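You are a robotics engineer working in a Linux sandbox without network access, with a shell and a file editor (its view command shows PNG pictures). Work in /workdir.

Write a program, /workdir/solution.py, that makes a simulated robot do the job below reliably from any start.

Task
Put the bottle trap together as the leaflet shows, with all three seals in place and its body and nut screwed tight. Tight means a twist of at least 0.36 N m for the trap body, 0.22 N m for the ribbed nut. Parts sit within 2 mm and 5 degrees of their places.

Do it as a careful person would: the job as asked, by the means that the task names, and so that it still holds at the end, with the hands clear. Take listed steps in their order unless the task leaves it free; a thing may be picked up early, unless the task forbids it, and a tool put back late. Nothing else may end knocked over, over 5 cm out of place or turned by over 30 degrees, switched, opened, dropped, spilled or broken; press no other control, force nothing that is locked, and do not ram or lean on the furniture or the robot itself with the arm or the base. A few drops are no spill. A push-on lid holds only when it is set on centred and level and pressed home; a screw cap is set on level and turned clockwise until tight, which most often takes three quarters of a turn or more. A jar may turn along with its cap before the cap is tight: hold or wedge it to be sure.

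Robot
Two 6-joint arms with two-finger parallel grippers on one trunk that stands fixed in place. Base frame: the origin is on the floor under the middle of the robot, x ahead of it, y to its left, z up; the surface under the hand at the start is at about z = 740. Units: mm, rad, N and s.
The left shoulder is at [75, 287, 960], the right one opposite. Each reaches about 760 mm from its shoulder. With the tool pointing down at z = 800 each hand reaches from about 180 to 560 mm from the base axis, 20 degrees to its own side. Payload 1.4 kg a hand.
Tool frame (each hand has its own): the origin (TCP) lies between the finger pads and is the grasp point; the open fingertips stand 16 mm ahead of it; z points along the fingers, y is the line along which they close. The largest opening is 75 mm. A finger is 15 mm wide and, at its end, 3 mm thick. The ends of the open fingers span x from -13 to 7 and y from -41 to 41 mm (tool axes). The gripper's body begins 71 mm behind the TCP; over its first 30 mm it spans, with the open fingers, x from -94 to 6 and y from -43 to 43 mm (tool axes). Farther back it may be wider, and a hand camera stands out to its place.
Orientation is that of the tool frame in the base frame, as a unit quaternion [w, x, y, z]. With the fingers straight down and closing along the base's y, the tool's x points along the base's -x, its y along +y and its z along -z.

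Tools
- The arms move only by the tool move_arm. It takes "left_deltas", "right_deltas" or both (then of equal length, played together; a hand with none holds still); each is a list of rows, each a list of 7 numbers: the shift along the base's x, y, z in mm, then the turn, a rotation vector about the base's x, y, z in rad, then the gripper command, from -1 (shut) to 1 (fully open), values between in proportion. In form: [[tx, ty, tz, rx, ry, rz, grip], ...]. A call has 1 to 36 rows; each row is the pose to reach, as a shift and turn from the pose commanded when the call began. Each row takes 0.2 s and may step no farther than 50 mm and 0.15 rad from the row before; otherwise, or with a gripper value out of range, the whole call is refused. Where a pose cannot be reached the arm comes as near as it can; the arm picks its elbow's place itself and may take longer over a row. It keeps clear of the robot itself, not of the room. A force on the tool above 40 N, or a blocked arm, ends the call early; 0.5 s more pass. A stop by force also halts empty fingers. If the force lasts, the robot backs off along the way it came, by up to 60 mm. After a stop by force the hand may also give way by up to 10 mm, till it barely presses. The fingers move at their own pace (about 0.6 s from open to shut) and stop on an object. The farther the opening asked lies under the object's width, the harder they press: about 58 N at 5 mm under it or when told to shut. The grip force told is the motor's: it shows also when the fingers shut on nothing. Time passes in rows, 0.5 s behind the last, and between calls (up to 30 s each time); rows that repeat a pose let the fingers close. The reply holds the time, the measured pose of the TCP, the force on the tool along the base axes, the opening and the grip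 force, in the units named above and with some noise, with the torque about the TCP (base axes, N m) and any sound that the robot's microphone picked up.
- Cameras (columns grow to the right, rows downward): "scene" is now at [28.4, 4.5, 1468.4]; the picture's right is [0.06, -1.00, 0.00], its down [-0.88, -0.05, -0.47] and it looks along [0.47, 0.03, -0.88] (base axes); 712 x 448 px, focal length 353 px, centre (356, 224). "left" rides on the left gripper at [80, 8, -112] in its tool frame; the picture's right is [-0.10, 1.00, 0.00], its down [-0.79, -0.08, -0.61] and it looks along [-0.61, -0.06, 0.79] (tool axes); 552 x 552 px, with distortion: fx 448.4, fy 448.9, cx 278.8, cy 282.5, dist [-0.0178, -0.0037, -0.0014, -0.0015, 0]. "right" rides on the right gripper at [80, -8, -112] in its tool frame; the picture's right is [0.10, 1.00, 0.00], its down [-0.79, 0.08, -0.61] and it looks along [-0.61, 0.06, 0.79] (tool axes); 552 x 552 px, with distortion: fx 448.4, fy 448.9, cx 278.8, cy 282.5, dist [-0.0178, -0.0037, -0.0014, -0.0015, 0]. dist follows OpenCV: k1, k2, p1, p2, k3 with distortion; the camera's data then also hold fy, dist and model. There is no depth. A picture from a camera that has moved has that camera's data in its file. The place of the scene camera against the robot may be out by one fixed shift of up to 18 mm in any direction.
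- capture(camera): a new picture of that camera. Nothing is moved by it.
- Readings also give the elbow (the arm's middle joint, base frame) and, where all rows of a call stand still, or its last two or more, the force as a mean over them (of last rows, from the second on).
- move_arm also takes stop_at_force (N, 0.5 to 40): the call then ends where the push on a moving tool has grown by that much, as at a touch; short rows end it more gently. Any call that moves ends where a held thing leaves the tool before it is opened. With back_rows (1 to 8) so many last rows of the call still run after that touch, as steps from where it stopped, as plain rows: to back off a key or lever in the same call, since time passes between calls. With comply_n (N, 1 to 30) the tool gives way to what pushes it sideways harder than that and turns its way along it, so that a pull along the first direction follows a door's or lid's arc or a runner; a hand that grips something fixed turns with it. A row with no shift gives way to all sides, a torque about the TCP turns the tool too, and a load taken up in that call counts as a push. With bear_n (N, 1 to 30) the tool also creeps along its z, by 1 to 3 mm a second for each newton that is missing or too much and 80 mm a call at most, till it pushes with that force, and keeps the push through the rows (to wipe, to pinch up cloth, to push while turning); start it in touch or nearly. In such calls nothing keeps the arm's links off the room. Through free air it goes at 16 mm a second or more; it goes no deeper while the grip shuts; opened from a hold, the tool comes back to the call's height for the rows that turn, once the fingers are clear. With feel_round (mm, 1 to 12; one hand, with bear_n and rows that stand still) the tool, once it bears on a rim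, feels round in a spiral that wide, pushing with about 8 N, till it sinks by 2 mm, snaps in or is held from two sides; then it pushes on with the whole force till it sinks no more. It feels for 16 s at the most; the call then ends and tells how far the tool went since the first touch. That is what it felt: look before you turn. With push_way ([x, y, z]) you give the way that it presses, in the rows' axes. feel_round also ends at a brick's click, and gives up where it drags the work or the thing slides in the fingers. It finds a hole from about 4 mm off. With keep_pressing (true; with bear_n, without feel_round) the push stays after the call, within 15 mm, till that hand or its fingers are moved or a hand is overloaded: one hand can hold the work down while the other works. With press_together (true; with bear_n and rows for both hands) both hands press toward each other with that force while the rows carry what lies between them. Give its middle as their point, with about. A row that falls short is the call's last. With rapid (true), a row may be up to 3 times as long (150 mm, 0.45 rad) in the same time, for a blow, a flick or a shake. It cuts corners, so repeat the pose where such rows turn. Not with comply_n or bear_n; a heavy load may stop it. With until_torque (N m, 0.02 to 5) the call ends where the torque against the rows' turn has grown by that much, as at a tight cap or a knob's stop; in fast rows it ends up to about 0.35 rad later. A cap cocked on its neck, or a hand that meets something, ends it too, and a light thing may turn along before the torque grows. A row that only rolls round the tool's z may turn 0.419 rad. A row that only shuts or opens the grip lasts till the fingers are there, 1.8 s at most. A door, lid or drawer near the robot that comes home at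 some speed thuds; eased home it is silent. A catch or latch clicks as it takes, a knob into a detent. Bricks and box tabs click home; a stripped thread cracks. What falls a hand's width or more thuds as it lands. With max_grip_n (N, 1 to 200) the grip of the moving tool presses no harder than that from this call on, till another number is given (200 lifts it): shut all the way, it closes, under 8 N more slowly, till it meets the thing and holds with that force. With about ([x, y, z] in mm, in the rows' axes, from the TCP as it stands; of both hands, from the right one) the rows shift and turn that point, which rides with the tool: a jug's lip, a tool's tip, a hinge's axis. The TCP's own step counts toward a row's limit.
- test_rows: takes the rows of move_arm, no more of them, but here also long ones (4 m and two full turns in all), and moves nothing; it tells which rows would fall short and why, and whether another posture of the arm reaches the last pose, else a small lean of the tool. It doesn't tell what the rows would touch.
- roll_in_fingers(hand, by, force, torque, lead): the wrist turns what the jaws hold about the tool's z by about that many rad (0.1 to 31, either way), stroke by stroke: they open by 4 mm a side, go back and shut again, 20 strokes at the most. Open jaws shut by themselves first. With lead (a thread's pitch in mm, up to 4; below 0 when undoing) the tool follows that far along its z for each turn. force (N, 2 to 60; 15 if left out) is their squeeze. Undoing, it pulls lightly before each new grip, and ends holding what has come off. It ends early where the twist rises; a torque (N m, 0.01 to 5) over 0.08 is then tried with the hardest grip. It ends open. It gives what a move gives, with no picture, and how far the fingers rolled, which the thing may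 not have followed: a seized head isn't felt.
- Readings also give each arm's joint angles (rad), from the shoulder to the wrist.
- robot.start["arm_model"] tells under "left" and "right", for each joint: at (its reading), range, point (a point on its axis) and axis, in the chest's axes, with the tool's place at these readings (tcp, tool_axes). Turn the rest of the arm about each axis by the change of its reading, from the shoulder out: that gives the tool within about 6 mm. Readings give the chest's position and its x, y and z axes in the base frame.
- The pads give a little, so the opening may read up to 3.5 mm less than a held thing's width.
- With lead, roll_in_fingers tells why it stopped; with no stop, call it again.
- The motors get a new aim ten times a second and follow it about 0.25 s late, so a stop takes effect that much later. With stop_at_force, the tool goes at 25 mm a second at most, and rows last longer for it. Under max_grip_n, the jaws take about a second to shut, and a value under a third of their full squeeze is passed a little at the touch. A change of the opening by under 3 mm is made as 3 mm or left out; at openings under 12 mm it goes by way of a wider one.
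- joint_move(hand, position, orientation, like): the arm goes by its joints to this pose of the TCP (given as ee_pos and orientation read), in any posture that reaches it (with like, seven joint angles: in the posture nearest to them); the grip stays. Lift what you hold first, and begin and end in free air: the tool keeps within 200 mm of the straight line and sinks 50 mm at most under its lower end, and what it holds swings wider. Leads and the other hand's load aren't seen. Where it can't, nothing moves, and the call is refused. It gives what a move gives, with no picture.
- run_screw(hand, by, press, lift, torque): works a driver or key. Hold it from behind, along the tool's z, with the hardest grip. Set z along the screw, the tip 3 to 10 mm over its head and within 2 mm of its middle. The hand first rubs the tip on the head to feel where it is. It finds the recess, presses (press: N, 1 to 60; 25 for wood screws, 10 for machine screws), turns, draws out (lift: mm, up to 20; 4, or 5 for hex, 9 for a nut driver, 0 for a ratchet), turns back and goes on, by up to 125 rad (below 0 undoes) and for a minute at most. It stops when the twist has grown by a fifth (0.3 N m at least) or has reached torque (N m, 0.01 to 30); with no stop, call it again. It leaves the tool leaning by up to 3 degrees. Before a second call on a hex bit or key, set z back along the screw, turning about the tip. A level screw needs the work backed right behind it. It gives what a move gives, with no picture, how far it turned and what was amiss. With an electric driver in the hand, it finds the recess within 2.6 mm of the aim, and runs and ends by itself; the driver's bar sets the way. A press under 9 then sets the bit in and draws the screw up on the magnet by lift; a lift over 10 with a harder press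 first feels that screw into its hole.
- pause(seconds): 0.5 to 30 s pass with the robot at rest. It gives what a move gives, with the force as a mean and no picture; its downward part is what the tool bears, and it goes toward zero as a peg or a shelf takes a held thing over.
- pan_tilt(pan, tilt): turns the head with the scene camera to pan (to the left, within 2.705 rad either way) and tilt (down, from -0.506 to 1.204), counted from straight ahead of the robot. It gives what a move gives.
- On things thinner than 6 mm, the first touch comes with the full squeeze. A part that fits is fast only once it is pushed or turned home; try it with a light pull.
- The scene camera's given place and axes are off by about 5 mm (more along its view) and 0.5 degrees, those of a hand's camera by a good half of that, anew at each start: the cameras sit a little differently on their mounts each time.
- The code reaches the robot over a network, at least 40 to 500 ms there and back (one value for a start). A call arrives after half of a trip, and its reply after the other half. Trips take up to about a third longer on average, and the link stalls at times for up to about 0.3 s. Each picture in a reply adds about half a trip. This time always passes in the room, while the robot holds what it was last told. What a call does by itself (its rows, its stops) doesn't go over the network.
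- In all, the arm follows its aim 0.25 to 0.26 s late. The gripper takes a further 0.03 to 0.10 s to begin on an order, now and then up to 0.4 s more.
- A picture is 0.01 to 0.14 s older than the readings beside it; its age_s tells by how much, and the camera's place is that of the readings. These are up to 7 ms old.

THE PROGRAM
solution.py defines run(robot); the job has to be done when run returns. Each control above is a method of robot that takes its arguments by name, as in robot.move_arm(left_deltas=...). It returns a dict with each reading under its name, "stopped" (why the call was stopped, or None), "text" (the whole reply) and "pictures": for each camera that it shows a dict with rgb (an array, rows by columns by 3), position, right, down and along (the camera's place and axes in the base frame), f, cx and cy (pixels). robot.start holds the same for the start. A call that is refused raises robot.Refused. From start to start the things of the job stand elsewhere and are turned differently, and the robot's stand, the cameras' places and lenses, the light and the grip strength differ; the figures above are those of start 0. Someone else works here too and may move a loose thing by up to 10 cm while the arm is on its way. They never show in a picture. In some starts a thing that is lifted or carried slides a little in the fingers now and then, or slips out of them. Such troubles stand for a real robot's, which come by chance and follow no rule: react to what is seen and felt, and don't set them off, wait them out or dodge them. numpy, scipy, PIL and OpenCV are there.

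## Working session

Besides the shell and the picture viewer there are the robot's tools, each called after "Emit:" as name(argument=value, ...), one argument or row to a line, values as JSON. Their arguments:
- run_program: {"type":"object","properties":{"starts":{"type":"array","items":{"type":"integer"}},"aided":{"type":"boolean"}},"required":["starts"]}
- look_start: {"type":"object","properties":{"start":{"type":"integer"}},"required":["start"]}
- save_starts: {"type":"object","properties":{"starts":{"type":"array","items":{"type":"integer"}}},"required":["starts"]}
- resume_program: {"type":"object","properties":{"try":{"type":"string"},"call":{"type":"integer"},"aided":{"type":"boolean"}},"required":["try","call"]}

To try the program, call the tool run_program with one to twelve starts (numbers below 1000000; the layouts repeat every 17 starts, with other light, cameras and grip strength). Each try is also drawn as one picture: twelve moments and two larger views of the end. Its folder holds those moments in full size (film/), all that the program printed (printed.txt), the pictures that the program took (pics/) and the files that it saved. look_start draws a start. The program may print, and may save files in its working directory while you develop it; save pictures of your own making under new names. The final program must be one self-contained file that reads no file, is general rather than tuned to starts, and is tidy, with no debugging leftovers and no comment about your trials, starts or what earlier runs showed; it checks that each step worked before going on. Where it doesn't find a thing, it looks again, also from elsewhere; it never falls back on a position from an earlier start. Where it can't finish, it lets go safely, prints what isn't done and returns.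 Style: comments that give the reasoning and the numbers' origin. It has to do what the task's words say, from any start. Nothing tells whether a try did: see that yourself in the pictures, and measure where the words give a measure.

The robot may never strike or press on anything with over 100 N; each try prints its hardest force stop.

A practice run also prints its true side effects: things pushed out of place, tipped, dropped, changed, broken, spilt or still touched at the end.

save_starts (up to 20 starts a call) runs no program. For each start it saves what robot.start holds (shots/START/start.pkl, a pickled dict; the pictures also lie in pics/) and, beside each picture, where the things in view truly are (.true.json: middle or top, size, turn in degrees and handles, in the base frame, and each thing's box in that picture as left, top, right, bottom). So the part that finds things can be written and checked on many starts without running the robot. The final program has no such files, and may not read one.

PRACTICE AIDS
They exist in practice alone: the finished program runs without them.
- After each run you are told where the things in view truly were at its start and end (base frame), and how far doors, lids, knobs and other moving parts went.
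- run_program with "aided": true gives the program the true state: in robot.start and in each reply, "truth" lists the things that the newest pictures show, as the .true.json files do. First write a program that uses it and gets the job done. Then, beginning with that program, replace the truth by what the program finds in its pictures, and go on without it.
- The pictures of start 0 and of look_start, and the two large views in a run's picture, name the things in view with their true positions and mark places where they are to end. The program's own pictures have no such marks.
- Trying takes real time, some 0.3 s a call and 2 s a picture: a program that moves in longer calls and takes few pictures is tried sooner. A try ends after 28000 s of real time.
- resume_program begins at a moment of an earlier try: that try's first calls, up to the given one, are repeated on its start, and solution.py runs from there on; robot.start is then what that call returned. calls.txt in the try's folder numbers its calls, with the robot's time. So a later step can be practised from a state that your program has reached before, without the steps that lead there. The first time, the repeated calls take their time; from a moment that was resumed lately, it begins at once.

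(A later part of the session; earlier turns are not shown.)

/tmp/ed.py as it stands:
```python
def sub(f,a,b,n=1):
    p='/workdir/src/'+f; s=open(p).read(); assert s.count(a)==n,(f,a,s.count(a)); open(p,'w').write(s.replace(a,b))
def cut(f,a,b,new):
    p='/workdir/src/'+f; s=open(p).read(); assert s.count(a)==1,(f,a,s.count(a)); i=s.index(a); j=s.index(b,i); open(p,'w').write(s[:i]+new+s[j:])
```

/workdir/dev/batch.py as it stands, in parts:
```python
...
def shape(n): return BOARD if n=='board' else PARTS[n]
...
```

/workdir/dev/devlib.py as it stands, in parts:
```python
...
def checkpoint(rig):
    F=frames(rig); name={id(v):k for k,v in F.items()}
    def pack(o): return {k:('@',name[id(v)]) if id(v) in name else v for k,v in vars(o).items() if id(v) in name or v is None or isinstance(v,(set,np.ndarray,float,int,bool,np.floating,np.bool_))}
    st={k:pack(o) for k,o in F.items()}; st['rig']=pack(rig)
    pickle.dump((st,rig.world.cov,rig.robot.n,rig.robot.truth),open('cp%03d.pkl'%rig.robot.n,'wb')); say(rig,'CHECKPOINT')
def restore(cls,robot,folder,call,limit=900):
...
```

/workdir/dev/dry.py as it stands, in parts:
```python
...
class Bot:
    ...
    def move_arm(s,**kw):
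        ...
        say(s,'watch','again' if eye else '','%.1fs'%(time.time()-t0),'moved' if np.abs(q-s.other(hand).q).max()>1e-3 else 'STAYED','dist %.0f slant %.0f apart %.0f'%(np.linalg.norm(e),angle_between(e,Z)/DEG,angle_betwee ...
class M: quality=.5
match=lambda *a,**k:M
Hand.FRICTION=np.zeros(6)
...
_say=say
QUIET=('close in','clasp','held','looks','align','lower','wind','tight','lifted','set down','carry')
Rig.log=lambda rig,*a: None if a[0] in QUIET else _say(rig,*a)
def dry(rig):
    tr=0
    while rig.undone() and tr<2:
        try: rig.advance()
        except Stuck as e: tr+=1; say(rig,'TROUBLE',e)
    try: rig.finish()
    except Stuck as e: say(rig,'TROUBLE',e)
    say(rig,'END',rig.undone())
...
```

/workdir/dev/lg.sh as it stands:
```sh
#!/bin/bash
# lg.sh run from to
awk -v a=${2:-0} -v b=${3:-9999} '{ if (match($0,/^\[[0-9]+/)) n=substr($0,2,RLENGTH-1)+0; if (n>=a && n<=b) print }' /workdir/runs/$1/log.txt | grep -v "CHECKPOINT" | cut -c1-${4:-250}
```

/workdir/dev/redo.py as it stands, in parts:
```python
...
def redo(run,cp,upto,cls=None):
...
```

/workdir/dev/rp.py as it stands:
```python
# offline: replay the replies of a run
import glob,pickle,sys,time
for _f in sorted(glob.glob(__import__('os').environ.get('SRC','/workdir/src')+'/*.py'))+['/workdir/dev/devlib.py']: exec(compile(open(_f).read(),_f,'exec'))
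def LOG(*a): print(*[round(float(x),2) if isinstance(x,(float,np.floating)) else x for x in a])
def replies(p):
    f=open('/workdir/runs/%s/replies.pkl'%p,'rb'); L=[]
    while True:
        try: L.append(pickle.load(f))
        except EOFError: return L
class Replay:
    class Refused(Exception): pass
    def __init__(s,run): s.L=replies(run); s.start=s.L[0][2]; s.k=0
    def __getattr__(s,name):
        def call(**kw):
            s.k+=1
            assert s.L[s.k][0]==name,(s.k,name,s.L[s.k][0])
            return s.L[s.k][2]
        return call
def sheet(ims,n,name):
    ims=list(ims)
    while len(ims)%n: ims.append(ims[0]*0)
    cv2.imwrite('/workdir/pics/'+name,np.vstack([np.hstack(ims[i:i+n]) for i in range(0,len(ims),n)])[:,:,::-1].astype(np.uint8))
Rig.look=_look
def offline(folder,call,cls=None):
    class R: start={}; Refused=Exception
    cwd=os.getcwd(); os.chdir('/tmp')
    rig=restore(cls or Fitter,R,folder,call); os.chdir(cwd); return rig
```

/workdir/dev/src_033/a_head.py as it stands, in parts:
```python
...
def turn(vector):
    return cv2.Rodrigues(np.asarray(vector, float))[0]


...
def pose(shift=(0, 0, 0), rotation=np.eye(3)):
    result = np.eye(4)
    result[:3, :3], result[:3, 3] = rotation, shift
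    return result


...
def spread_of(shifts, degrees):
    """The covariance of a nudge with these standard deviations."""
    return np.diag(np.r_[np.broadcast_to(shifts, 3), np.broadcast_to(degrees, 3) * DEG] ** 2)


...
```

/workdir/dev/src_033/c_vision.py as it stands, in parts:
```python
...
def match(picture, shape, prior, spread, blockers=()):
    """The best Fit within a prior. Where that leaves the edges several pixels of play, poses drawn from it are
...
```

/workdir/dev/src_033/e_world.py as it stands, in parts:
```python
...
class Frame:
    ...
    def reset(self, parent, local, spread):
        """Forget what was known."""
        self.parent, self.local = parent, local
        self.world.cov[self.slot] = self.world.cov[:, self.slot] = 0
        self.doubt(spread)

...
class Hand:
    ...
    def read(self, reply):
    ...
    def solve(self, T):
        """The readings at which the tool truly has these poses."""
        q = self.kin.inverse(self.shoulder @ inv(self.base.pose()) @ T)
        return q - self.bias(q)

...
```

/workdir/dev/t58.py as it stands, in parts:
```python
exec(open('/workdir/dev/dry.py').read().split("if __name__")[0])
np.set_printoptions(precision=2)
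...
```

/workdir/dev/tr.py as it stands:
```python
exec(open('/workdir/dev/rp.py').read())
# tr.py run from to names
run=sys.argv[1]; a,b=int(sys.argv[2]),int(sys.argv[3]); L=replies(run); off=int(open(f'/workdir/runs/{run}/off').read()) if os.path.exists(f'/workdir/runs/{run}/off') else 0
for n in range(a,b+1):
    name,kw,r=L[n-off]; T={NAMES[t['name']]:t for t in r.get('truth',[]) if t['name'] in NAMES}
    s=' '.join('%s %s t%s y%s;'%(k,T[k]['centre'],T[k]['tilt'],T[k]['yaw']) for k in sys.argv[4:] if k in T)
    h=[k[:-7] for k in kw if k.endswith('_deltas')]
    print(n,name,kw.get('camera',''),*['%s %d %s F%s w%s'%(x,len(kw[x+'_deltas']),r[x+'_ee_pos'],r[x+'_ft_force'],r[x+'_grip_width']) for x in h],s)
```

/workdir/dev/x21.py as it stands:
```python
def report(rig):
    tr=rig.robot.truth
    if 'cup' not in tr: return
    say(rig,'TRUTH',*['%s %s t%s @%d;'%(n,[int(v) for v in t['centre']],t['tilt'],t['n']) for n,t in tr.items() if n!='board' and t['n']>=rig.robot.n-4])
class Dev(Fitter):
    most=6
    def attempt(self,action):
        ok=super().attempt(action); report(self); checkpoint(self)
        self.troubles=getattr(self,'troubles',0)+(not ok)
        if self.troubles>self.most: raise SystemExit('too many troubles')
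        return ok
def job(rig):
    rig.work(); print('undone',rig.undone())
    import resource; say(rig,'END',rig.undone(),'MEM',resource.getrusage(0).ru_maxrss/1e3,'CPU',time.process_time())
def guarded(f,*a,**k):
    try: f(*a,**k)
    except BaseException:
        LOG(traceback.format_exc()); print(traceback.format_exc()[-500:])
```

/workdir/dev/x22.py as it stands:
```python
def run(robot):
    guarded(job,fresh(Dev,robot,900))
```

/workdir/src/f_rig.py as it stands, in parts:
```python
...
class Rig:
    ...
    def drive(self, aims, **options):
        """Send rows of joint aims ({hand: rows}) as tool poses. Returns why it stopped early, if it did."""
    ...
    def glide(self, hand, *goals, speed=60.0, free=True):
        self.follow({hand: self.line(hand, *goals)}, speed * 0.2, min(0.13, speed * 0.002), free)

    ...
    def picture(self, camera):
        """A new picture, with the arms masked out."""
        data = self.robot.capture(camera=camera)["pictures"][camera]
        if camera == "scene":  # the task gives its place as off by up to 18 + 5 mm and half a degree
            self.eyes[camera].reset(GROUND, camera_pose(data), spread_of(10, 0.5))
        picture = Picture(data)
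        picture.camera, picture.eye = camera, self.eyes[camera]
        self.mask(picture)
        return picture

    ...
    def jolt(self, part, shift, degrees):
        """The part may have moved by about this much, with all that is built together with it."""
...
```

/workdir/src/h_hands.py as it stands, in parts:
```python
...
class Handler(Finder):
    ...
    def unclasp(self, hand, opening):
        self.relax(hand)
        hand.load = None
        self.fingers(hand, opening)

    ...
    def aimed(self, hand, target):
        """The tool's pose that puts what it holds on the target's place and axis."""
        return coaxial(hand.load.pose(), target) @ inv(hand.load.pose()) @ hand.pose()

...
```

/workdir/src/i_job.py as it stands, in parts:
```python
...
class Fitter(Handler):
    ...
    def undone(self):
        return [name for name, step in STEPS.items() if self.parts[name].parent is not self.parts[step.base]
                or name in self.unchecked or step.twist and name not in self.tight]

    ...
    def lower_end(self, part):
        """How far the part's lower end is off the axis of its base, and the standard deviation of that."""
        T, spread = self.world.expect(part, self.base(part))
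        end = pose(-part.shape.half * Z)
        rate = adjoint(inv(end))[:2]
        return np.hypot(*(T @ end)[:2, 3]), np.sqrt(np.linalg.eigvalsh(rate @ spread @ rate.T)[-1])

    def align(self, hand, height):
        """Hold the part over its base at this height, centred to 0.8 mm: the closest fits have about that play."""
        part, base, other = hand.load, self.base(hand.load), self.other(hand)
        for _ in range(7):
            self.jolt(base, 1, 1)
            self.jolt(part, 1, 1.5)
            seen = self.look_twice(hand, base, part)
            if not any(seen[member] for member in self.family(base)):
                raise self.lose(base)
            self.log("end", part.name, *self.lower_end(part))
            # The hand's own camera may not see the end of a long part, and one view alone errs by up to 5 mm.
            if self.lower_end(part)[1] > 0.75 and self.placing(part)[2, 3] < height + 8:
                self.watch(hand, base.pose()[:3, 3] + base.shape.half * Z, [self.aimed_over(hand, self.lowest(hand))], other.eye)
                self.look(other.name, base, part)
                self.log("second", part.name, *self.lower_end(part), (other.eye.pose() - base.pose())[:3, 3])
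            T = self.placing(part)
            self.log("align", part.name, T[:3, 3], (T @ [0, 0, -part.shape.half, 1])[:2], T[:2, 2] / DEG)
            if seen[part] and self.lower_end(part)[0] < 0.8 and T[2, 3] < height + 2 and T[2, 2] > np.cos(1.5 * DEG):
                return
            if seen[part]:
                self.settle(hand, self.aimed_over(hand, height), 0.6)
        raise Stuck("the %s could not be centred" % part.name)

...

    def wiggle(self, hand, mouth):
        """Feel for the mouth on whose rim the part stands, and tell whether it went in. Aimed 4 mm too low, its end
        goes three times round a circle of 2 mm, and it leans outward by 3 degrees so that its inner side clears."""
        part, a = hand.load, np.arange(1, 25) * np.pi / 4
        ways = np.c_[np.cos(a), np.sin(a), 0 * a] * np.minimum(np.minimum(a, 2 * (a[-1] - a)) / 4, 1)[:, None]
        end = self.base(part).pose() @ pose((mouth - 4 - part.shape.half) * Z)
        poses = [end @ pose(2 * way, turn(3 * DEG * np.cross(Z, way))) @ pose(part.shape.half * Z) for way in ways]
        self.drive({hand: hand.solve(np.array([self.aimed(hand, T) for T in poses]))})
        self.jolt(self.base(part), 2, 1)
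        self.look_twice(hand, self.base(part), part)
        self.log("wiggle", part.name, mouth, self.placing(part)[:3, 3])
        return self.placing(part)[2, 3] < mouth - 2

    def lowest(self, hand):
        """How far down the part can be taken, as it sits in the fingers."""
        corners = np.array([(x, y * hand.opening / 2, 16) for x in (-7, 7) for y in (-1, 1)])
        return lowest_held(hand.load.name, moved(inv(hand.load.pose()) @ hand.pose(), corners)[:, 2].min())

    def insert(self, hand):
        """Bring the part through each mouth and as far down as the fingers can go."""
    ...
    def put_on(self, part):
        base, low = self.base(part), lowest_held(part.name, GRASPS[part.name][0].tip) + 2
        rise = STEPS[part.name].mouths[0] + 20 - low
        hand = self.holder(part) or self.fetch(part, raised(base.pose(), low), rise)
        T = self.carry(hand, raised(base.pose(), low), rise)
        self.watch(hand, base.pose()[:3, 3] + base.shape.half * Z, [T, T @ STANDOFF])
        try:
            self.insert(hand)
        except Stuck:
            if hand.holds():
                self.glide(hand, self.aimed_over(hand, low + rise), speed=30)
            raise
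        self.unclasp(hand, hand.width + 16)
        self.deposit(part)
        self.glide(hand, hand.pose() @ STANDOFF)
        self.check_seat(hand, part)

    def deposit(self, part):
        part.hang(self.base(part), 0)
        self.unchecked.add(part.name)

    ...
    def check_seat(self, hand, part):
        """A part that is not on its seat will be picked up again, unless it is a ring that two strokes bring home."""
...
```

Emit:
resume_program(
  try="033_start54",
  call=257,
  aided=true,
)

```text
start 54: the program ran to its end; ended at 476 s after 3 calls; force stops 0; side effects: trap cone is still touched; picture: runs/035_start54/film.png
truly, at the start (base frame, mm): trap cup middle [441.0, 15.0, 777.0], turned 102.0 degrees; cup seal middle [346.0, 175.0, 761.0], turned -90.0 degrees; dip tube middle [580.0, 266.0, 757.0], turned -88.0 degrees; cone washer middle [346.0, -45.0, 763.0], turned -90.0 degrees; inlet pipe middle [204.0, -35.0, 755.0], turned 90.0 degrees; flat washer middle [346.0, -135.0, 761.0], turned -90.0 degrees; trap body middle [544.0, 108.0, 773.0], turned -18.0 degrees; ribbed nut middle [529.0, 15.0, 759.0], turned 58.0 degrees; trap parts board middle [396.0, 60.0, 752.0], turned -90.0 degrees
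truly, at the end (base frame, mm): trap cup middle [411.0, 80.0, 777.0], turned 110.0 degrees; cup seal middle [410.0, 81.0, 794.0], turned -116.0 degrees; dip tube middle [410.0, 80.0, 825.0], turned -153.0 degrees; cone washer middle [411.0, 80.0, 926.0], turned -13.0 degrees; inlet pipe middle [204.0, -35.0, 755.0], turned 90.0 degrees; flat washer middle [346.0, -135.0, 761.0], turned -90.0 degrees; trap body middle [398.0, 83.0, 836.0], turned 168.0 degrees; ribbed nut middle [529.0, 15.0, 759.0], turned 58.0 degrees; trap parts board middle [396.0, 60.0, 752.0], turned -90.0 degrees; trap leaflet middle [717.0, 108.0, 873.0], turned -94.0 degrees
down [384.7, 80.7, 896.1] [1.8, -0.9, 5.3] 21.2 [('cone washer', [412.0, 80.0, 877.0], 0), ('trap cup', [411.0, 80.0, 777.0], 0)]
up [383.8, 82.2, 897.5] [-2.3, 1.3, -2.7] 21.5 [('cone washer', [411.0, 80.0, 878.0], 0), ('trap cup', [411.0, 80.0, 777.0], 0)]
up [383.2, 80.9, 945.0] [-5.0, 3.8, -3.1] 21.5 [('cone washer', [411.0, 80.0, 926.0], 1), ('trap cup', [411.0, 80.0, 777.0], 0)]
```

```bash
cd /workdir; python - <<'EOF'
exec(open('/workdir/dev/rp.py').read())
L=replies('033_start54'); ims=[]
def crop(n,x,y,w):
    d=list(L[n][2]['pictures'].values())[0]; im=d['rgb'][y:y+w,x:x+w].astype(float)
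    return cv2.resize(np.clip(255*(im/160)**.6,0,255),(600,600),interpolation=cv2.INTER_CUBIC)
ims=[crop(254,140,160,180),crop(260,110,160,180),crop(259,310,110,140),crop(263,110,160,180),crop(265,110,160,180),crop(273,110,160,180)]
sheet(ims,3,'a.png')
EOF
python dev/tr.py 033_start54 238 249 cone; dev/lg.sh 033_start54 237 246; grep -h "clasp cone" runs/03[23]*/log.txt | cut -d']' -f2 | tr '\n' ';'
```

```text
238 move_arm  right 14 [263.6, -293.2, 990.8] F[2.8, 1.6, 1.2] w75.0 cone [346.0, -45.0, 763.0] t0 y-90.0;
239 move_arm  left 16 [345.6, -30.8, 834.0] F[0.1, 0.4, 1.4] w19.5 cone [346.0, -45.0, 763.0] t0 y-90.0;
240 capture left cone [346.0, -45.0, 763.0] t0 y-90.0;
241 move_arm  left 5 [341.1, -31.2, 802.7] F[-5.2, 7.2, 0.2] w19.5 cone [346.0, -45.0, 763.0] t0 y-90.0;
242 capture left cone [346.0, -45.0, 763.0] t0 y-90.0;
243 move_arm  left 4 [342.2, -31.9, 782.6] F[0.0, 0.3, 0.4] w19.5 cone [346.0, -45.0, 763.0] t0 y-90.0;
244 move_arm  left 1 [342.1, -31.7, 782.5] F[-1.3, 2.8, 0.6] w5.5 cone [344.0, -45.0, 763.0] t1 y-92.0;
245 move_arm  left 5 [341.8, -30.4, 804.9] F[0.0, 0.0, -1.1] w5.5 cone [344.0, -44.0, 785.0] t1 y-92.0;
246 capture left cone [344.0, -44.0, 785.0] t1 y-92.0;
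247 move_arm  left 13 [383.3, 81.6, 922.0] F[1.4, -0.6, 0.0] w5.5 cone [402.0, 81.0, 903.0] t1 y-15.0;
248 move_arm  right 11 [414.4, -3.3, 948.7] F[-7.8, -2.1, -1.2] w75.0 cone [402.0, 81.0, 903.0] t1 y-15.0;
249 capture right cone [402.0, 81.0, 903.0] t1 y-15.0;
[237 437/737] looks [('body', [0.71, 0.68])]
[237 437/737] seat tube 0.52 [ 1.7 -0.7  8.3] [4.  8.2]
[237 437/737] TRUTH cup [404, 82, 777] t0 @237; seal [403, 83, 794] t0 @237; tube [404, 82, 825] t0 @237; cone [346, -45, 763] t0 @237; pipe [204, -35, 755] t90 @237; washer [346, -135, 761] t0 @237; body [391, 85, 836] t0 @237; nut [529, 15, 759] t0
[237 437/738] plan cone 1.0 left tilt 0.0
[240 446/745] close in cone 0.94
[242 448/748] close in cone 0.94
[244 452/752] clasp cone 5.5 20.9
[246 454/756] held cone 0.93 [-0.5  0.4 -1.1 -1.6  0.  -0.1]
[246 454/756] carry cone 0.96
 clasp cone 6.0 47.9; clasp cone 4.0 21.5; clasp cone 5.9 34.5; clasp cone 5.8 20.3; clasp cone 6.1 23.0; clasp cone 4.4 19.1; clasp cone 5.3 23.6; clasp cone 5.8 18.8; clasp cone 6.1 52.2; clasp cone 5.8 20.9; clasp cone 5.5 20.9; clasp cone 5.8 20.6; clasp cone 4.8 21.3; clasp cone 6.0 18.8; clasp cone 5.2 19.9;
```

View /workdir/pics/a.png

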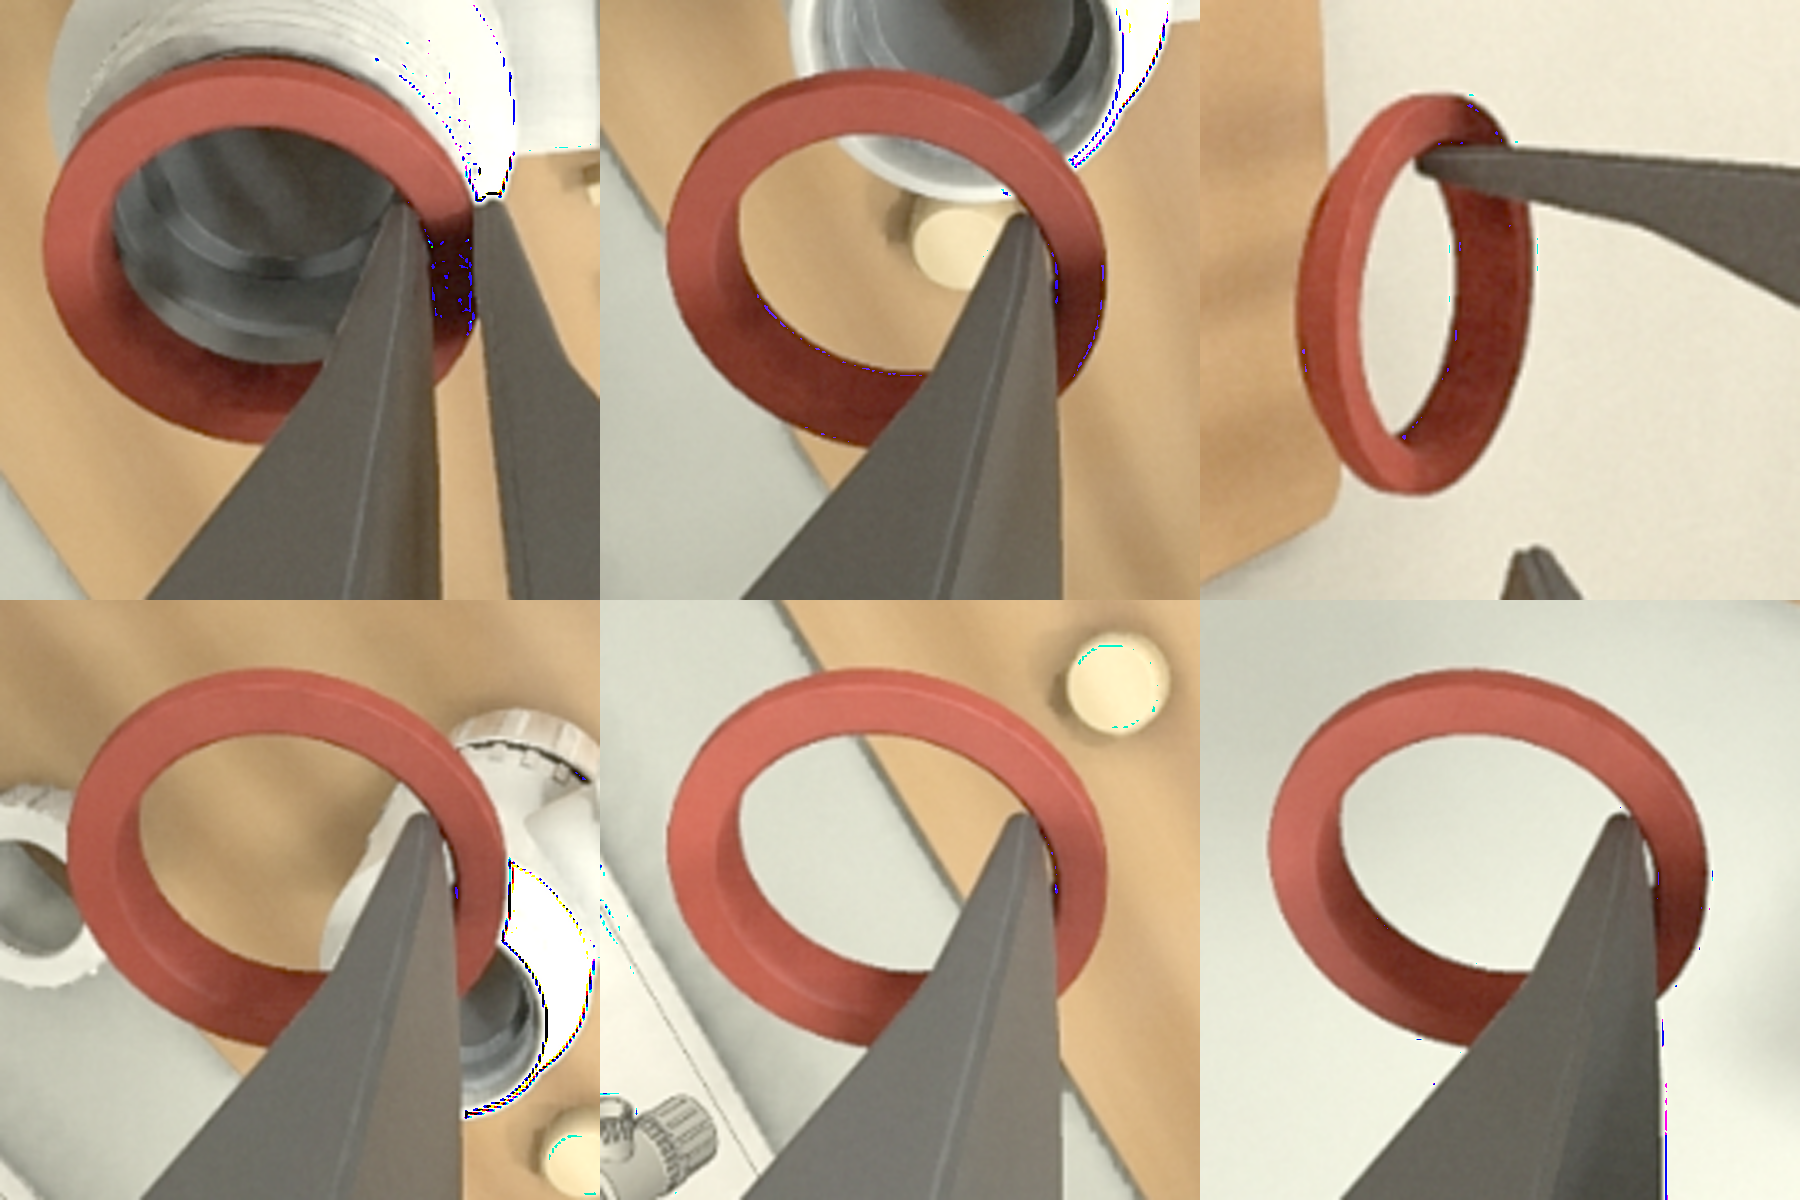

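```bash
cd /workdir; cat > solution.py <<'EOF'
import numpy as np
def run(robot):
    def mv(tag,rows,**k):
        r=robot.move_arm(left_deltas=rows,**k)
        t={t['name']:t for t in r['truth']}
        print(tag,r['left_ee_pos'],r['left_ft_force'],r['left_grip_width'],[(n,t[n]['centre'],t[n]['tilt']) for n in ('cone washer','trap cup') if n in t])
    g=21.5/37.5-1
    a=np.arange(1,17)*np.pi/4; amp=np.minimum(np.minimum(a,a[-1]-a)/2,1)*6*np.pi/180
    mv('rock',[[0,0,-min(2.5*(k+1),6),m*np.cos(b),m*np.sin(b),0,g] for k,(b,m) in enumerate(zip(a,amp))],about=[11,0,-16])
    mv('up',[[0,0,z,0,0,0,g] for z in (4,12,25,40,50)])
EOF
```

```text
(no output)
```

Emit:
resume_program(
  try="033_start54",
  call=257,
  aided=true,
)

```text
start 54: the program ran to its end; ended at 478 s after 2 calls; force stops 0; side effects: none; picture: runs/036_start54/film.png
truly, at the start (base frame, mm): trap cup middle [441.0, 15.0, 777.0], turned 102.0 degrees; cup seal middle [346.0, 175.0, 761.0], turned -90.0 degrees; dip tube middle [580.0, 266.0, 757.0], turned -88.0 degrees; cone washer middle [346.0, -45.0, 763.0], turned -90.0 degrees; inlet pipe middle [204.0, -35.0, 755.0], turned 90.0 degrees; flat washer middle [346.0, -135.0, 761.0], turned -90.0 degrees; trap body middle [544.0, 108.0, 773.0], turned -18.0 degrees; ribbed nut middle [529.0, 15.0, 759.0], turned 58.0 degrees; trap parts board middle [396.0, 60.0, 752.0], turned -90.0 degrees
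truly, at the end (base frame, mm): trap cup middle [411.0, 79.0, 777.0], turned 110.0 degrees; cup seal middle [410.0, 80.0, 794.0], turned -116.0 degrees; dip tube middle [411.0, 79.0, 825.0], turned -154.0 degrees; cone washer middle [410.0, 80.0, 877.0], turned -8.0 degrees; inlet pipe middle [204.0, -35.0, 755.0], turned 90.0 degrees; flat washer middle [346.0, -135.0, 761.0], turned -90.0 degrees; trap body middle [398.0, 82.0, 836.0], turned 168.0 degrees; ribbed nut middle [529.0, 15.0, 759.0], turned 58.0 degrees; trap parts board middle [396.0, 60.0, 752.0], turned -90.0 degrees; trap leaflet middle [717.0, 108.0, 873.0], turned -94.0 degrees
rock [384.7, 81.1, 892.8] [-5.9, 2.3, -1.3] 21.5 [('cone washer', [410.0, 80.0, 877.0], 0), ('trap cup', [411.0, 79.0, 777.0], 0)]
up [384.3, 82.2, 938.5] [-0.6, 0.7, -1.7] 21.5 [('cone washer', [410.0, 80.0, 877.0], 0), ('trap cup', [411.0, 79.0, 777.0], 0)]
```

```bash
cd /workdir; python - <<'EOF'
exec(open('/tmp/ed.py').read())
cut('i_job.py','''    def wiggle(self, hand, mouth):''','''        self.jolt(self.base(part), 2, 1)
''','''    def rock(self, hand, height, radius, degrees):
        """Aimed 4 mm under this height, the part's end goes three times round a circle, leaning outward."""
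        part, a = hand.load, np.arange(1, 25) * np.pi / 4
        ways = np.c_[np.cos(a), np.sin(a), 0 * a] * np.minimum(np.minimum(a, 2 * (a[-1] - a)) / 4, 1)[:, None]
        end = self.base(part).pose() @ pose((height - 4 - part.shape.half) * Z)
        poses = [end @ pose(radius * way, turn(degrees * DEG * np.cross(Z, way))) @ pose(part.shape.half * Z) for way in ways]
        self.drive({hand: hand.solve(np.array([self.aimed(hand, T) for T in poses]))})

    def wiggle(self, hand, mouth):
        """Feel for the mouth on whose rim the part stands, and tell whether it went in."""
        part = hand.load
        self.rock(hand, mouth, 2, 3)
''')
sub('i_job.py','''        self.unclasp(hand, hand.width + 16)
        self.deposit(part)
        self.glide(hand, hand.pose() @ STANDOFF)
        self.check_seat(hand, part)

''','''        self.leave(hand)
        self.check_seat(hand, part)

    def leave(self, hand):
        """Let go of the part on its base and draw back. A ring can stay wedged on the finger that was in it, and is
        then put back and pried off against its base."""
        part, base = hand.load, self.base(hand.load)
        on_finger = pose(8 * np.sign(part.local[1, 3]) * Y) @ part.local
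        self.unclasp(hand, hand.width + 16)
        for _ in range(3):
            self.deposit(part)
            self.glide(hand, hand.pose() @ STANDOFF)
            if not GRASPS[part.name][0].wall:
                return
            fit = match(self.picture(hand.name), part.shape, inv(hand.eye.local) @ on_finger, spread_of(1, 3))
            self.log("clings", part.name, fit.quality)
            if fit.quality < 0.5:
                return
            hand.load = part
            part.reset(hand, hand.eye.local @ fit.pose, spread_of(1, 2))
            self.unchecked.discard(part.name)
            self.jolt(base, 5, 0)  # it may have been dragged along
            self.insert(hand)
            self.rock(hand, self.lowest(hand) - 2, 0, 6)
            hand.load = None
        self.deposit(part)

''')
EOF
cat > dev/t75.py <<'EOF'
import os
os.environ['SRC']='/workdir/dev/src_033'
exec(open('/workdir/dev/redo.py').read())
Rig.log=lambda *a:None
rig=redo('033_start54',237,255); rig.robot.n=255; rig.robot.truth={}
os.chdir('/workdir/runs/033_start54'); checkpoint(rig)
EOF
python dev/t75.py; cat > dev/x30.py <<'EOF'
def part(rig):
    h=rig.hands[0]; p=h.load; rig.leave(h); report(rig); rig.check_seat(h,p); report(rig); print(rig.undone())
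def run(robot):
    guarded(part,restore(Dev,robot,'033_start54',255))
EOF
dev/mk.sh dev/x21.py dev/x30.py
```

```text
[255 0/6] CHECKPOINT
```

Emit:
resume_program(
  try="033_start54",
  call=255,
  aided=true,
)

```text
start 54: the program ran to its end; ended at 494 s after 19 calls; force stops 0; side effects: none; picture: runs/037_start54/film.png
truly, at the start (base frame, mm): trap cup middle [441.0, 15.0, 777.0], turned 102.0 degrees; cup seal middle [346.0, 175.0, 761.0], turned -90.0 degrees; dip tube middle [580.0, 266.0, 757.0], turned -88.0 degrees; cone washer middle [346.0, -45.0, 763.0], turned -90.0 degrees; inlet pipe middle [204.0, -35.0, 755.0], turned 90.0 degrees; flat washer middle [346.0, -135.0, 761.0], turned -90.0 degrees; trap body middle [544.0, 108.0, 773.0], turned -18.0 degrees; ribbed nut middle [529.0, 15.0, 759.0], turned 58.0 degrees; trap parts board middle [396.0, 60.0, 752.0], turned -90.0 degrees
truly, at the end (base frame, mm): trap cup middle [410.0, 80.0, 777.0], turned 111.0 degrees; cup seal middle [410.0, 81.0, 794.0], turned -116.0 degrees; dip tube middle [411.0, 80.0, 825.0], turned -153.0 degrees; cone washer middle [410.0, 80.0, 877.0], turned -4.0 degrees; inlet pipe middle [204.0, -35.0, 755.0], turned 90.0 degrees; flat washer middle [346.0, -135.0, 761.0], turned -90.0 degrees; trap body middle [397.0, 83.0, 836.0], turned 169.0 degrees; ribbed nut middle [529.0, 15.0, 759.0], turned 58.0 degrees; trap parts board middle [396.0, 60.0, 752.0], turned -90.0 degrees; trap leaflet middle [717.0, 108.0, 873.0], turned -94.0 degrees
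['nut', 'pipe', 'washer']
```

```bash
cd /workdir; dev/lg.sh 037_start54
```

```text
[259 474/6] clings cone 0.94
[261 474/9] looks [('body', [0.72, 0.69]), ('cone', [0.81, 0.94])]
[261 474/9] end cone 2.9 0.43
[261 474/9] align cone [-2.6 -1.3 89.3] [-2.6 -1.3] [-0.2  0.5]
[268 483/18] looks [('body', [0.65, 0.65]), ('cone', [0.86, 0.86])]
[268 483/18] end cone 0.42 0.39
[268 483/18] align cone [ 0.1  0.4 48.8] [0.2 0.4] [-0.3 -0.4]
[269 486/19] lower cone 40.89 [ 0.3  0.1 41.8] [0.8 0.2 0.2]
[272 493/29] clings cone 0.05
[272 493/29] TRUTH cup [410, 80, 777] t0 @272; seal [410, 81, 794] t0 @272; tube [411, 80, 825] t0 @272; cone [410, 80, 877] t0 @272; pipe [204, -35, 755] t90 @272; washer [346, -135, 761] t0 @272; body [397, 83, 836] t0 @272; nut [529, 15, 759] t0 @
[274 493/32] looks [('body', [0.67, 0.65]), ('cone', [0.93, 0.95])]
[274 493/32] seat cone 0.95 [ 0.4 -0.7 -0.6] [-0.2 -0.2]
[274 493/32] TRUTH cup [410, 80, 777] t0 @274; seal [410, 81, 794] t0 @274; tube [411, 80, 825] t0 @274; cone [410, 80, 877] t0 @274; pipe [204, -35, 755] t90 @274; washer [346, -135, 761] t0 @274; body [397, 83, 836] t0 @274; nut [529, 15, 759] t0 @
```

```bash
cd /workdir; sed -i 's/^class M: quality=.5/class M: quality=.45; pose=np.eye(4)/' dev/dry.py; python - <<'EOF'
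s=open('/workdir/dev/dry.py').read()
s=s.replace("match=lambda *a,**k:M","def match(p,shape,T,*a,**k):\n    m=M(); m.pose=T; return m")
s=s.replace("'set down','carry')","'set down','carry','clings')")
open('/workdir/dev/dry.py','w').write(s)
EOF
export OMP_NUM_THREADS=1 OPENBLAS_NUM_THREADS=1; (timeout 560 python dev/dry.py 3 16 7 8 15 1 2 0 4 > /tmp/dry0.txt 2>&1 &) ; (timeout 560 python dev/dry.py 5 6 9 10 11 12 13 14 > /tmp/dry1.txt 2>&1 &) ; for k in 51 57 61 58 52; do echo == $k; grep -E "wiggle|second|stroke|wide|audit|TEXT|relay|home|site" runs/033_start$k/log.txt | cut -c1-150; done; sleep 500; grep -E "####|!!|TROUBLE|END|Error|STAYED" /tmp/dry?.txt
```

```text
== 51
[27 72/135] site [438.5  64.2 777. ] [102.8] 0 12 6.51
[86 176/275] second body 1.24 0.52 [ 111.6 -192.8  145.5]
   TEXT 151 ['stopped in row 3 (left hand): the torque grew by the amount asked; the commanded pose is now the measured one']
[159 346/622] home body [-0.2  0.1 58.5]
[159 346/629] site [348.8  68.7 777. ] [101.1] 7 18 6.5
   TEXT 299 ['stopped in row 2 (left hand): the torque grew by the amount asked; the commanded pose is now the measured one']
[306 640/1202] home nut [-0.1  0.3 37. ]
[306 640/1208] site [436.5  14.6 777. ] [133.2] 16 20 2.88
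[315 663/1257] relay pipe -5.95 0.54 left [365.  249.2 765.2] [-0.1  1.   0. ]
== 57
[30 83/166] site [409.6 -47.6 777. ] [72.9] 8 15 6.18
[68 147/247] relay body -1.0 1.0 left [470.4 161.8 784.2] [ 0.6  0.8 -0. ]
[105 200/326] second body 0.85 0.54 [  41.4 -241.3   96.3]
[110 208/341] second body 0.85 0.41 [-173.8 -144.2  146. ]
   TEXT 170 ['stopped in row 14 (right hand): the torque grew by the amount asked; the commanded pose is now the measured one']
[178 351/609] home body [-0.5 -0.  59.3]
[178 351/614] site [410.4 -43.9 777. ] [72.4] 13 19 6.19
   TEXT 341 ['stopped in row 20 (right hand): the torque grew by the amount asked; the commanded pose is now the measured one']
[348 631/1128] home nut [-0.5  0.2 36.9]
[348 631/1131] site [438.3 -85.9 777. ] [113.7] 7 21 2.64
== 61
[15 40/104] site [403.4 -38.9 777. ] [61.1] 5 10 6.04
[75 144/239] second body 1.64 0.45 [ 112.8 -194.7  148.5]
[81 154/256] second body 0.96 0.39 [-174.5 -143.4  146.6]
   TEXT 148 ['stopped in row 2 (right hand): the torque grew by the amount asked; the commanded pose is now the measured one']
[156 323/592] home body [ 0.4  0.4 58.8]
[156 323/600] site [403.9 -33.2 777. ] [62.7] 10 14 6.09
[185 382/674] second tube 0.08 0.6 [ 40.1 240.6 112.5]
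   TEXT 297 ['stopped in row 4 (right hand): the torque grew by the amount asked; the commanded pose is now the measured one']
[307 627/1152] home nut [ 0.1  0.5 36.2]
[307 627/1155] site [456.6 -30.2 777. ] [108.3] 13 18 2.83
== 58
[25 72/135] site [352.7 -43.6 777. ] [86.5] 3 13 6.39
[92 200/303] second body 2.09 0.45 [ 111.8 -193.9  145.7]
[101 214/329] second body 1.07 0.44 [-112.5 -195.4  147.3]
   TEXT 151 ['stopped in row 20 (right hand): the torque grew by the amount asked; the commanded pose is now the measured one']
   TEXT 159 ['stopped in row 2 (right hand): the torque grew by the amount asked; the commanded pose is now the measured one']
[167 379/652] home body [-0.2 -0.1 59.1]
[167 379/661] site [314.3  10.8 777. ] [103.6] 9 18 6.69
[176 409/703] relay tube -2.27 0.12 left [ 448.9 -162.6  767.8] [ 0.8 -0.6 -0. ]
[214 489/802] second tube 2.9 0.54 [110.9 193.6 162.4]
[223 504/821] second tube 1.15 0.43 [-170.5  144.7  161. ]
[232 519/842] second tube 1.77 0.42 [110.1 194.4 162.5]
[241 534/862] second tube 0.03 0.42 [-171.9  144.9  160.3]
[246 542/875] second tube 0.93 0.41 [113.4 192.8 160.9]
[255 558/897] second tube 0.7 0.4 [-171.6  144.5  160.9]
[360 762/1236] wide nut 0.19 0.54 [-9.   2.8 -4.4  2.  -5.1 -0.5]
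   TEXT 381 ['stopped in row 3 (left hand): the torque grew by the amount asked; the commanded pose is now the measured one']
[391 839/1432] home nut [ 0.1 -0.4 38.3]
[391 839/1436] site [310.7   9.7 777. ] [111.] 14 19 2.9
== 52
[22 64/131] site [382.3 -38.1 777. ] [105.1] 2 14 6.6
[84 166/259] second body 0.57 0.41 [ 111.3 -191.   149. ]
   TEXT 139 ['stopped in row 5 (right hand): the torque grew by the amount asked; the commanded pose is now the measured one']
[148 310/568] home body [-0.1  0.5 59.6]
[148 310/572] site [343.8  -1.3 777. ] [104.6] 12 17 6.72
   TEXT 282 ['stopped in row 3 (right hand): the torque grew by the amount asked; the commanded pose is now the measured one']
[290 578/1087] home nut [-0.1 -0.3 36.8]
[290 578/1091] site [274.9 -17.3 777. ] [185.] 17 20 2.87
/tmp/dry0.txt:#### layout 3
/tmp/dry0.txt:[278 518/30] END []
/tmp/dry0.txt:#### layout 16
/tmp/dry0.txt:[262 487/23] END []
/tmp/dry0.txt:#### layout 7
/tmp/dry0.txt:[280 517/30] END []
/tmp/dry0.txt:#### layout 8
/tmp/dry0.txt:[262 504/23] END []
/tmp/dry0.txt:#### layout 15
/tmp/dry0.txt:[262 475/26] END []
/tmp/dry0.txt:#### layout 1
/tmp/dry0.txt:[261 491/27] END []
/tmp/dry0.txt:#### layout 2
/tmp/dry0.txt:[245 467/21] END []
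/tmp/dry0.txt:#### layout 0
/tmp/dry0.txt:[278 515/28] END []
/tmp/dry0.txt:#### layout 4
/tmp/dry0.txt:[259 488/20] END []
/tmp/dry1.txt:#### layout 5
/tmp/dry1.txt:[264 503/25] END []
/tmp/dry1.txt:#### layout 6
/tmp/dry1.txt:[143 275/19] watch  0.2s STAYED dist 255 slant 74 apart 58
/tmp/dry1.txt:[261 501/28] END []
/tmp/dry1.txt:#### layout 9
/tmp/dry1.txt:[261 492/28] END []
/tmp/dry1.txt:#### layout 10
/tmp/dry1.txt:[264 513/24] END []
/tmp/dry1.txt:#### layout 11
/tmp/dry1.txt:[262 492/18] END []
/tmp/dry1.txt:#### layout 12
/tmp/dry1.txt:[261 478/22] END []
/tmp/dry1.txt:#### layout 13
/tmp/dry1.txt:[244 479/17] END []
/tmp/dry1.txt:#### layout 14
/tmp/dry1.txt:[262 495/21] END []
```

```bash
cd /workdir; dev/lg.sh 033_start58 205 275 160 | grep -v TRUTH; python dev/tr.py 033_start58 210 265 tube cup | grep -v capture | cut -c1-200
```

```text
[207 476/786] looks [('body', [0.62, None]), ('tube', [0.78, 0.75])]
[207 476/786] end tube 5.46 1.17
[207 476/786] align tube [ -2.4  -2.3 109.1] [-4.  -3.8] [1.8 1.7]
[212 483/795] looks [('body', [0.68, None]), ('tube', [0.84, 0.7])]
[212 483/795] end tube 0.8 1.0
[214 489/802] second tube 2.9 0.54 [110.9 193.6 162.4]
[214 489/802] align tube [ 2.2 -0.7 93.5] [ 2.6 -1.2] [-0.5  0.6]
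[221 498/814] looks [('body', [0.65, None]), ('tube', [0.7, 0.72])]
[221 498/814] end tube 1.17 0.9
[223 504/821] second tube 1.15 0.43 [-170.5  144.7  161. ]
[223 504/821] align tube [-0.3 -0.8 94.8] [-0.2 -1.1] [-0.   0.3]
[230 513/834] looks [('body', [0.7, None]), ('tube', [0.82, 0.7])]
[230 513/834] end tube 1.51 0.77
[232 519/842] second tube 1.77 0.42 [110.1 194.4 162.5]
[232 519/842] align tube [-0.5  1.5 93. ] [-0.6  1.7] [ 0.1 -0.3]
[239 528/855] looks [('body', [0.63, None]), ('tube', [0.73, 0.74])]
[239 528/855] end tube 0.27 0.87
[241 534/862] second tube 0.03 0.42 [-171.9  144.9  160.3]
[241 534/862] align tube [-0.  -0.2 92.8] [0. 0.] [-0.1 -0.2]
[242 537/865] lower tube 81.5 [ 0.9  0.2 81. ] [1.8 1.2 0.9]
[244 537/868] looks [('body', [0.71, None]), ('tube', [0.74, 0.72])]
[244 537/868] end tube 1.04 0.77
[246 542/875] second tube 0.93 0.41 [113.4 192.8 160.9]
[246 542/875] align tube [ 0.9  0.2 80.7] [0.9 0.1] [-0.1  0.1]
[253 552/889] looks [('body', [0.65, None]), ('tube', [0.77, 0.73])]
[253 552/889] end tube 2.03 0.9
[255 558/897] second tube 0.7 0.4 [-171.6  144.5  160.9]
[255 558/897] align tube [-0.5 -0.5 78.2] [-0.5 -0.4] [ 0.1 -0. ]
[256 560/900] lower tube 65.2 [ 0.5 -0.5 65.7] [0.4 0.3 0.7]
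[257 564/908] lower tube 0.62 [ 1.2 -0.1  0.2] [ 0.  -0.1  3.8]
[262 569/918] looks [('body', [0.73, 0.63])]
[262 569/918] seat tube 0 [0.7 0.3 3.6] [-0. -0.]
[262 569/918] plan cone 1.0 right tilt 0.0
[264 574/922] close in cone 0.91
[266 577/925] close in cone 0.91
[271 587/933] clasp cone 6.0 18.8
[273 589/937] held cone 0.92 [ 0.1 -0.4  1.4  4.  -1.5 -0.3]
[273 589/937] carry cone 1.0
210 move_arm  right 4 [308.8, -2.4, 989.1] F[-0.5, 0.1, 0.7] w36.2 tube [314.0, 9.0, 930.0] t0 y-159.0; cup [315.0, 7.0, 777.0] t0 y-26.0;
213 move_arm  left 16 [358.5, 84.6, 967.3] F[-2.4, 0.9, -0.5] w46.6 tube [313.0, 9.0, 930.0] t1 y-159.0; cup [315.0, 7.0, 777.0] t0 y-26.0;
215 move_arm  right 1 [309.3, -3.0, 987.4] F[-1.6, -0.6, -0.6] w36.2 tube [314.0, 7.0, 928.0] t0 y-159.0; cup [315.0, 7.0, 777.0] t0 y-26.0;
216 move_arm  right 4 [310.3, -1.4, 990.3] F[0.2, -0.3, 0.9] w36.2 tube [316.0, 9.0, 931.0] t0 y-159.0; cup [315.0, 7.0, 777.0] t0 y-26.0;
217 move_arm  right 4 [310.6, -1.9, 989.3] F[0.1, -0.5, 1.1] w36.2 tube [315.0, 9.0, 931.0] t0 y-159.0; cup [315.0, 7.0, 777.0] t0 y-26.0;
218 move_arm  right 4 [310.0, -1.8, 989.6] F[-1.8, -2.0, -1.0] w36.2 tube [315.0, 9.0, 931.0] t0 y-159.0; cup [315.0, 7.0, 777.0] t0 y-26.0;
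219 move_arm  right 4 [310.8, -2.7, 990.0] F[0.3, 0.5, 1.2] w36.2 tube [315.0, 9.0, 931.0] t0 y-159.0; cup [315.0, 7.0, 777.0] t0 y-26.0;
222 move_arm  left 16 [256.0, 78.6, 964.3] F[0.3, 0.3, 1.2] w46.6 tube [315.0, 9.0, 931.0] t0 y-159.0; cup [315.0, 7.0, 777.0] t0 y-26.0;
224 move_arm  right 1 [311.1, -3.0, 989.6] F[0.1, 1.4, 0.3] w36.2 tube [315.0, 9.0, 931.0] t0 y-159.0; cup [315.0, 7.0, 777.0] t0 y-26.0;
225 move_arm  right 4 [310.1, -4.4, 989.3] F[-0.8, 0.0, 0.6] w36.2 tube [315.0, 6.0, 930.0] t0 y-159.0; cup [315.0, 7.0, 777.0] t0 y-26.0;
226 move_arm  right 4 [309.8, -4.0, 989.0] F[-0.3, -0.5, 0.1] w36.2 tube [316.0, 6.0, 930.0] t0 y-159.0; cup [315.0, 7.0, 777.0] t0 y-26.0;
227 move_arm  right 4 [310.8, -3.0, 989.4] F[0.0, -0.2, 0.7] w36.2 tube [317.0, 7.0, 931.0] t1 y-159.0; cup [315.0, 7.0, 777.0] t0 y-26.0;
228 move_arm  right 4 [310.3, -3.7, 988.6] F[-0.7, 0.3, 1.6] w36.2 tube [316.0, 7.0, 930.0] t0 y-159.0; cup [315.0, 7.0, 777.0] t0 y-26.0;
231 move_arm  left 16 [357.2, 84.9, 967.0] F[-3.6, 0.5, -0.8] w46.6 tube [316.0, 6.0, 929.0] t0 y-159.0; cup [315.0, 7.0, 777.0] t0 y-26.0;
233 move_arm  right 1 [308.9, -2.6, 987.9] F[0.1, -1.0, 1.9] w36.2 tube [315.0, 7.0, 929.0] t0 y-159.0; cup [315.0, 7.0, 777.0] t0 y-26.0;
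234 move_arm  right 4 [310.0, -2.2, 991.0] F[-0.5, -0.7, 0.1] w36.2 tube [315.0, 9.0, 932.0] t0 y-159.0; cup [315.0, 7.0, 777.0] t0 y-26.0;
235 move_arm  right 4 [310.2, -3.8, 989.6] F[-1.3, -0.7, -2.3] w36.2 tube [315.0, 8.0, 931.0] t0 y-159.0; cup [315.0, 7.0, 777.0] t0 y-26.0;
236 move_arm  right 4 [309.5, -1.9, 988.0] F[0.9, -0.7, 2.3] w36.2 tube [316.0, 8.0, 929.0] t0 y-159.0; cup [315.0, 7.0, 777.0] t0 y-26.0;
237 move_arm  right 4 [309.6, -1.7, 988.5] F[-2.2, -1.1, 0.9] w36.2 tube [315.0, 8.0, 929.0] t0 y-159.0; cup [315.0, 7.0, 777.0] t0 y-26.0;
240 move_arm  left 16 [254.7, 78.7, 963.9] F[0.4, 1.0, -0.6] w46.6 tube [315.0, 8.0, 929.0] t0 y-159.0; cup [315.0, 7.0, 777.0] t0 y-26.0;
242 move_arm  right 4 [308.5, -2.1, 976.6] F[1.8, 1.2, 0.9] w36.2 tube [314.0, 8.0, 918.0] t0 y-159.0; cup [315.0, 7.0, 777.0] t0 y-26.0;
245 move_arm  left 16 [360.4, 83.7, 965.3] F[-5.5, 0.9, -1.8] w46.6 tube [314.0, 8.0, 917.0] t0 y-159.0; cup [315.0, 7.0, 777.0] t0 y-26.0;
247 move_arm  right 2 [309.6, -2.3, 972.5] F[-0.2, -1.3, 1.1] w36.2 tube [314.0, 8.0, 914.0] t0 y-159.0; cup [315.0, 7.0, 777.0] t0 y-26.0;
248 move_arm  right 4 [309.7, -2.7, 973.2] F[-3.2, -0.4, 0.0] w36.2 tube [314.0, 8.0, 914.0] t1 y-159.0; cup [315.0, 7.0, 777.0] t0 y-26.0;
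249 move_arm  right 4 [309.5, -2.5, 974.3] F[0.3, -0.2, 0.9] w36.2 tube [315.0, 8.0, 915.0] t1 y-159.0; cup [315.0, 7.0, 777.0] t0 y-26.0;
250 move_arm  right 4 [308.8, -2.9, 973.4] F[0.1, -0.1, 0.2] w36.2 tube [314.0, 7.0, 914.0] t1 y-159.0; cup [315.0, 7.0, 777.0] t0 y-26.0;
251 move_arm  right 4 [309.6, -1.2, 973.9] F[0.0, -0.2, -0.6] w36.2 tube [316.0, 8.0, 915.0] t0 y-159.0; cup [315.0, 7.0, 777.0] t0 y-26.0;
254 move_arm  left 16 [254.6, 78.7, 963.9] F[4.6, -1.1, 2.7] w46.6 tube [315.0, 8.0, 915.0] t1 y-159.0; cup [315.0, 7.0, 777.0] t0 y-26.0;
256 move_arm  right 5 [308.9, -1.0, 961.6] F[0.4, 0.3, 0.7] w36.2 tube [315.0, 8.0, 903.0] t1 y-159.0; cup [315.0, 7.0, 777.0] t0 y-26.0;
257 move_arm  right 13 [308.6, -0.8, 897.3] F[0.0, -0.1, 3.8] w36.2 tube [314.0, 9.0, 839.0] t0 y-159.0; cup [315.0, 8.0, 777.0] t1 y-26.0;
258 move_arm  right 2 [308.0, 0.1, 898.2] F[0.8, 0.3, 2.8] w36.2 tube [315.0, 9.0, 839.0] t0 y-159.0; cup [315.0, 8.0, 777.0] t1 y-26.0;
259 move_arm  right 1 [308.0, -0.6, 897.6] F[0.3, 0.7, -0.4] w52.3 tube [316.0, 7.0, 825.0] t0 y-157.0; cup [315.0, 7.0, 777.0] t0 y-26.0;
260 move_arm  right 7 [297.0, -44.6, 914.7] F[0.9, 1.7, -0.2] w52.3 tube [316.0, 7.0, 825.0] t0 y-157.0; cup [315.0, 7.0, 777.0] t0 y-26.0;
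263 move_arm  right 13 [318.0, -145.4, 827.9] F[-2.0, -2.3, -0.4] w19.2 tube [316.0, 7.0, 825.0] t0 y-157.0; cup [315.0, 7.0, 777.0] t0 y-26.0;
265 move_arm  right 5 [317.7, -144.5, 800.9] F[-2.6, -2.7, 1.6] w19.2 tube [316.0, 7.0, 825.0] t0 y-157.0; cup [315.0, 7.0, 777.0] t0 y-26.0;
```

```bash
cd /workdir; python - <<'EOF'
exec(open('/tmp/ed.py').read())
sub('i_job.py','''        """Hold the part over its base at this height, centred to 0.8 mm: the closest fits have about that play."""''','''        """Hold the part over its base at this height, centred to 0.8 mm: the closest fits have about that play.
        If the arm's scatter will not allow that, a little more has to do."""''')
sub('i_job.py','''        for _ in range(7):
            self.jolt(base, 1, 1)''','''        for allowed in (0.8, 0.8, 0.8, 1.0, 1.2, 1.4, 1.6):
            self.jolt(base, 1, 1)''')
sub('i_job.py','''self.lower_end(part)[0] < 0.8 and''','''self.lower_end(part)[0] < allowed and''')
EOF
dev/mk.sh dev/x21.py dev/x22.py; cp -r src dev/src_038
```

```text
(no output)
```

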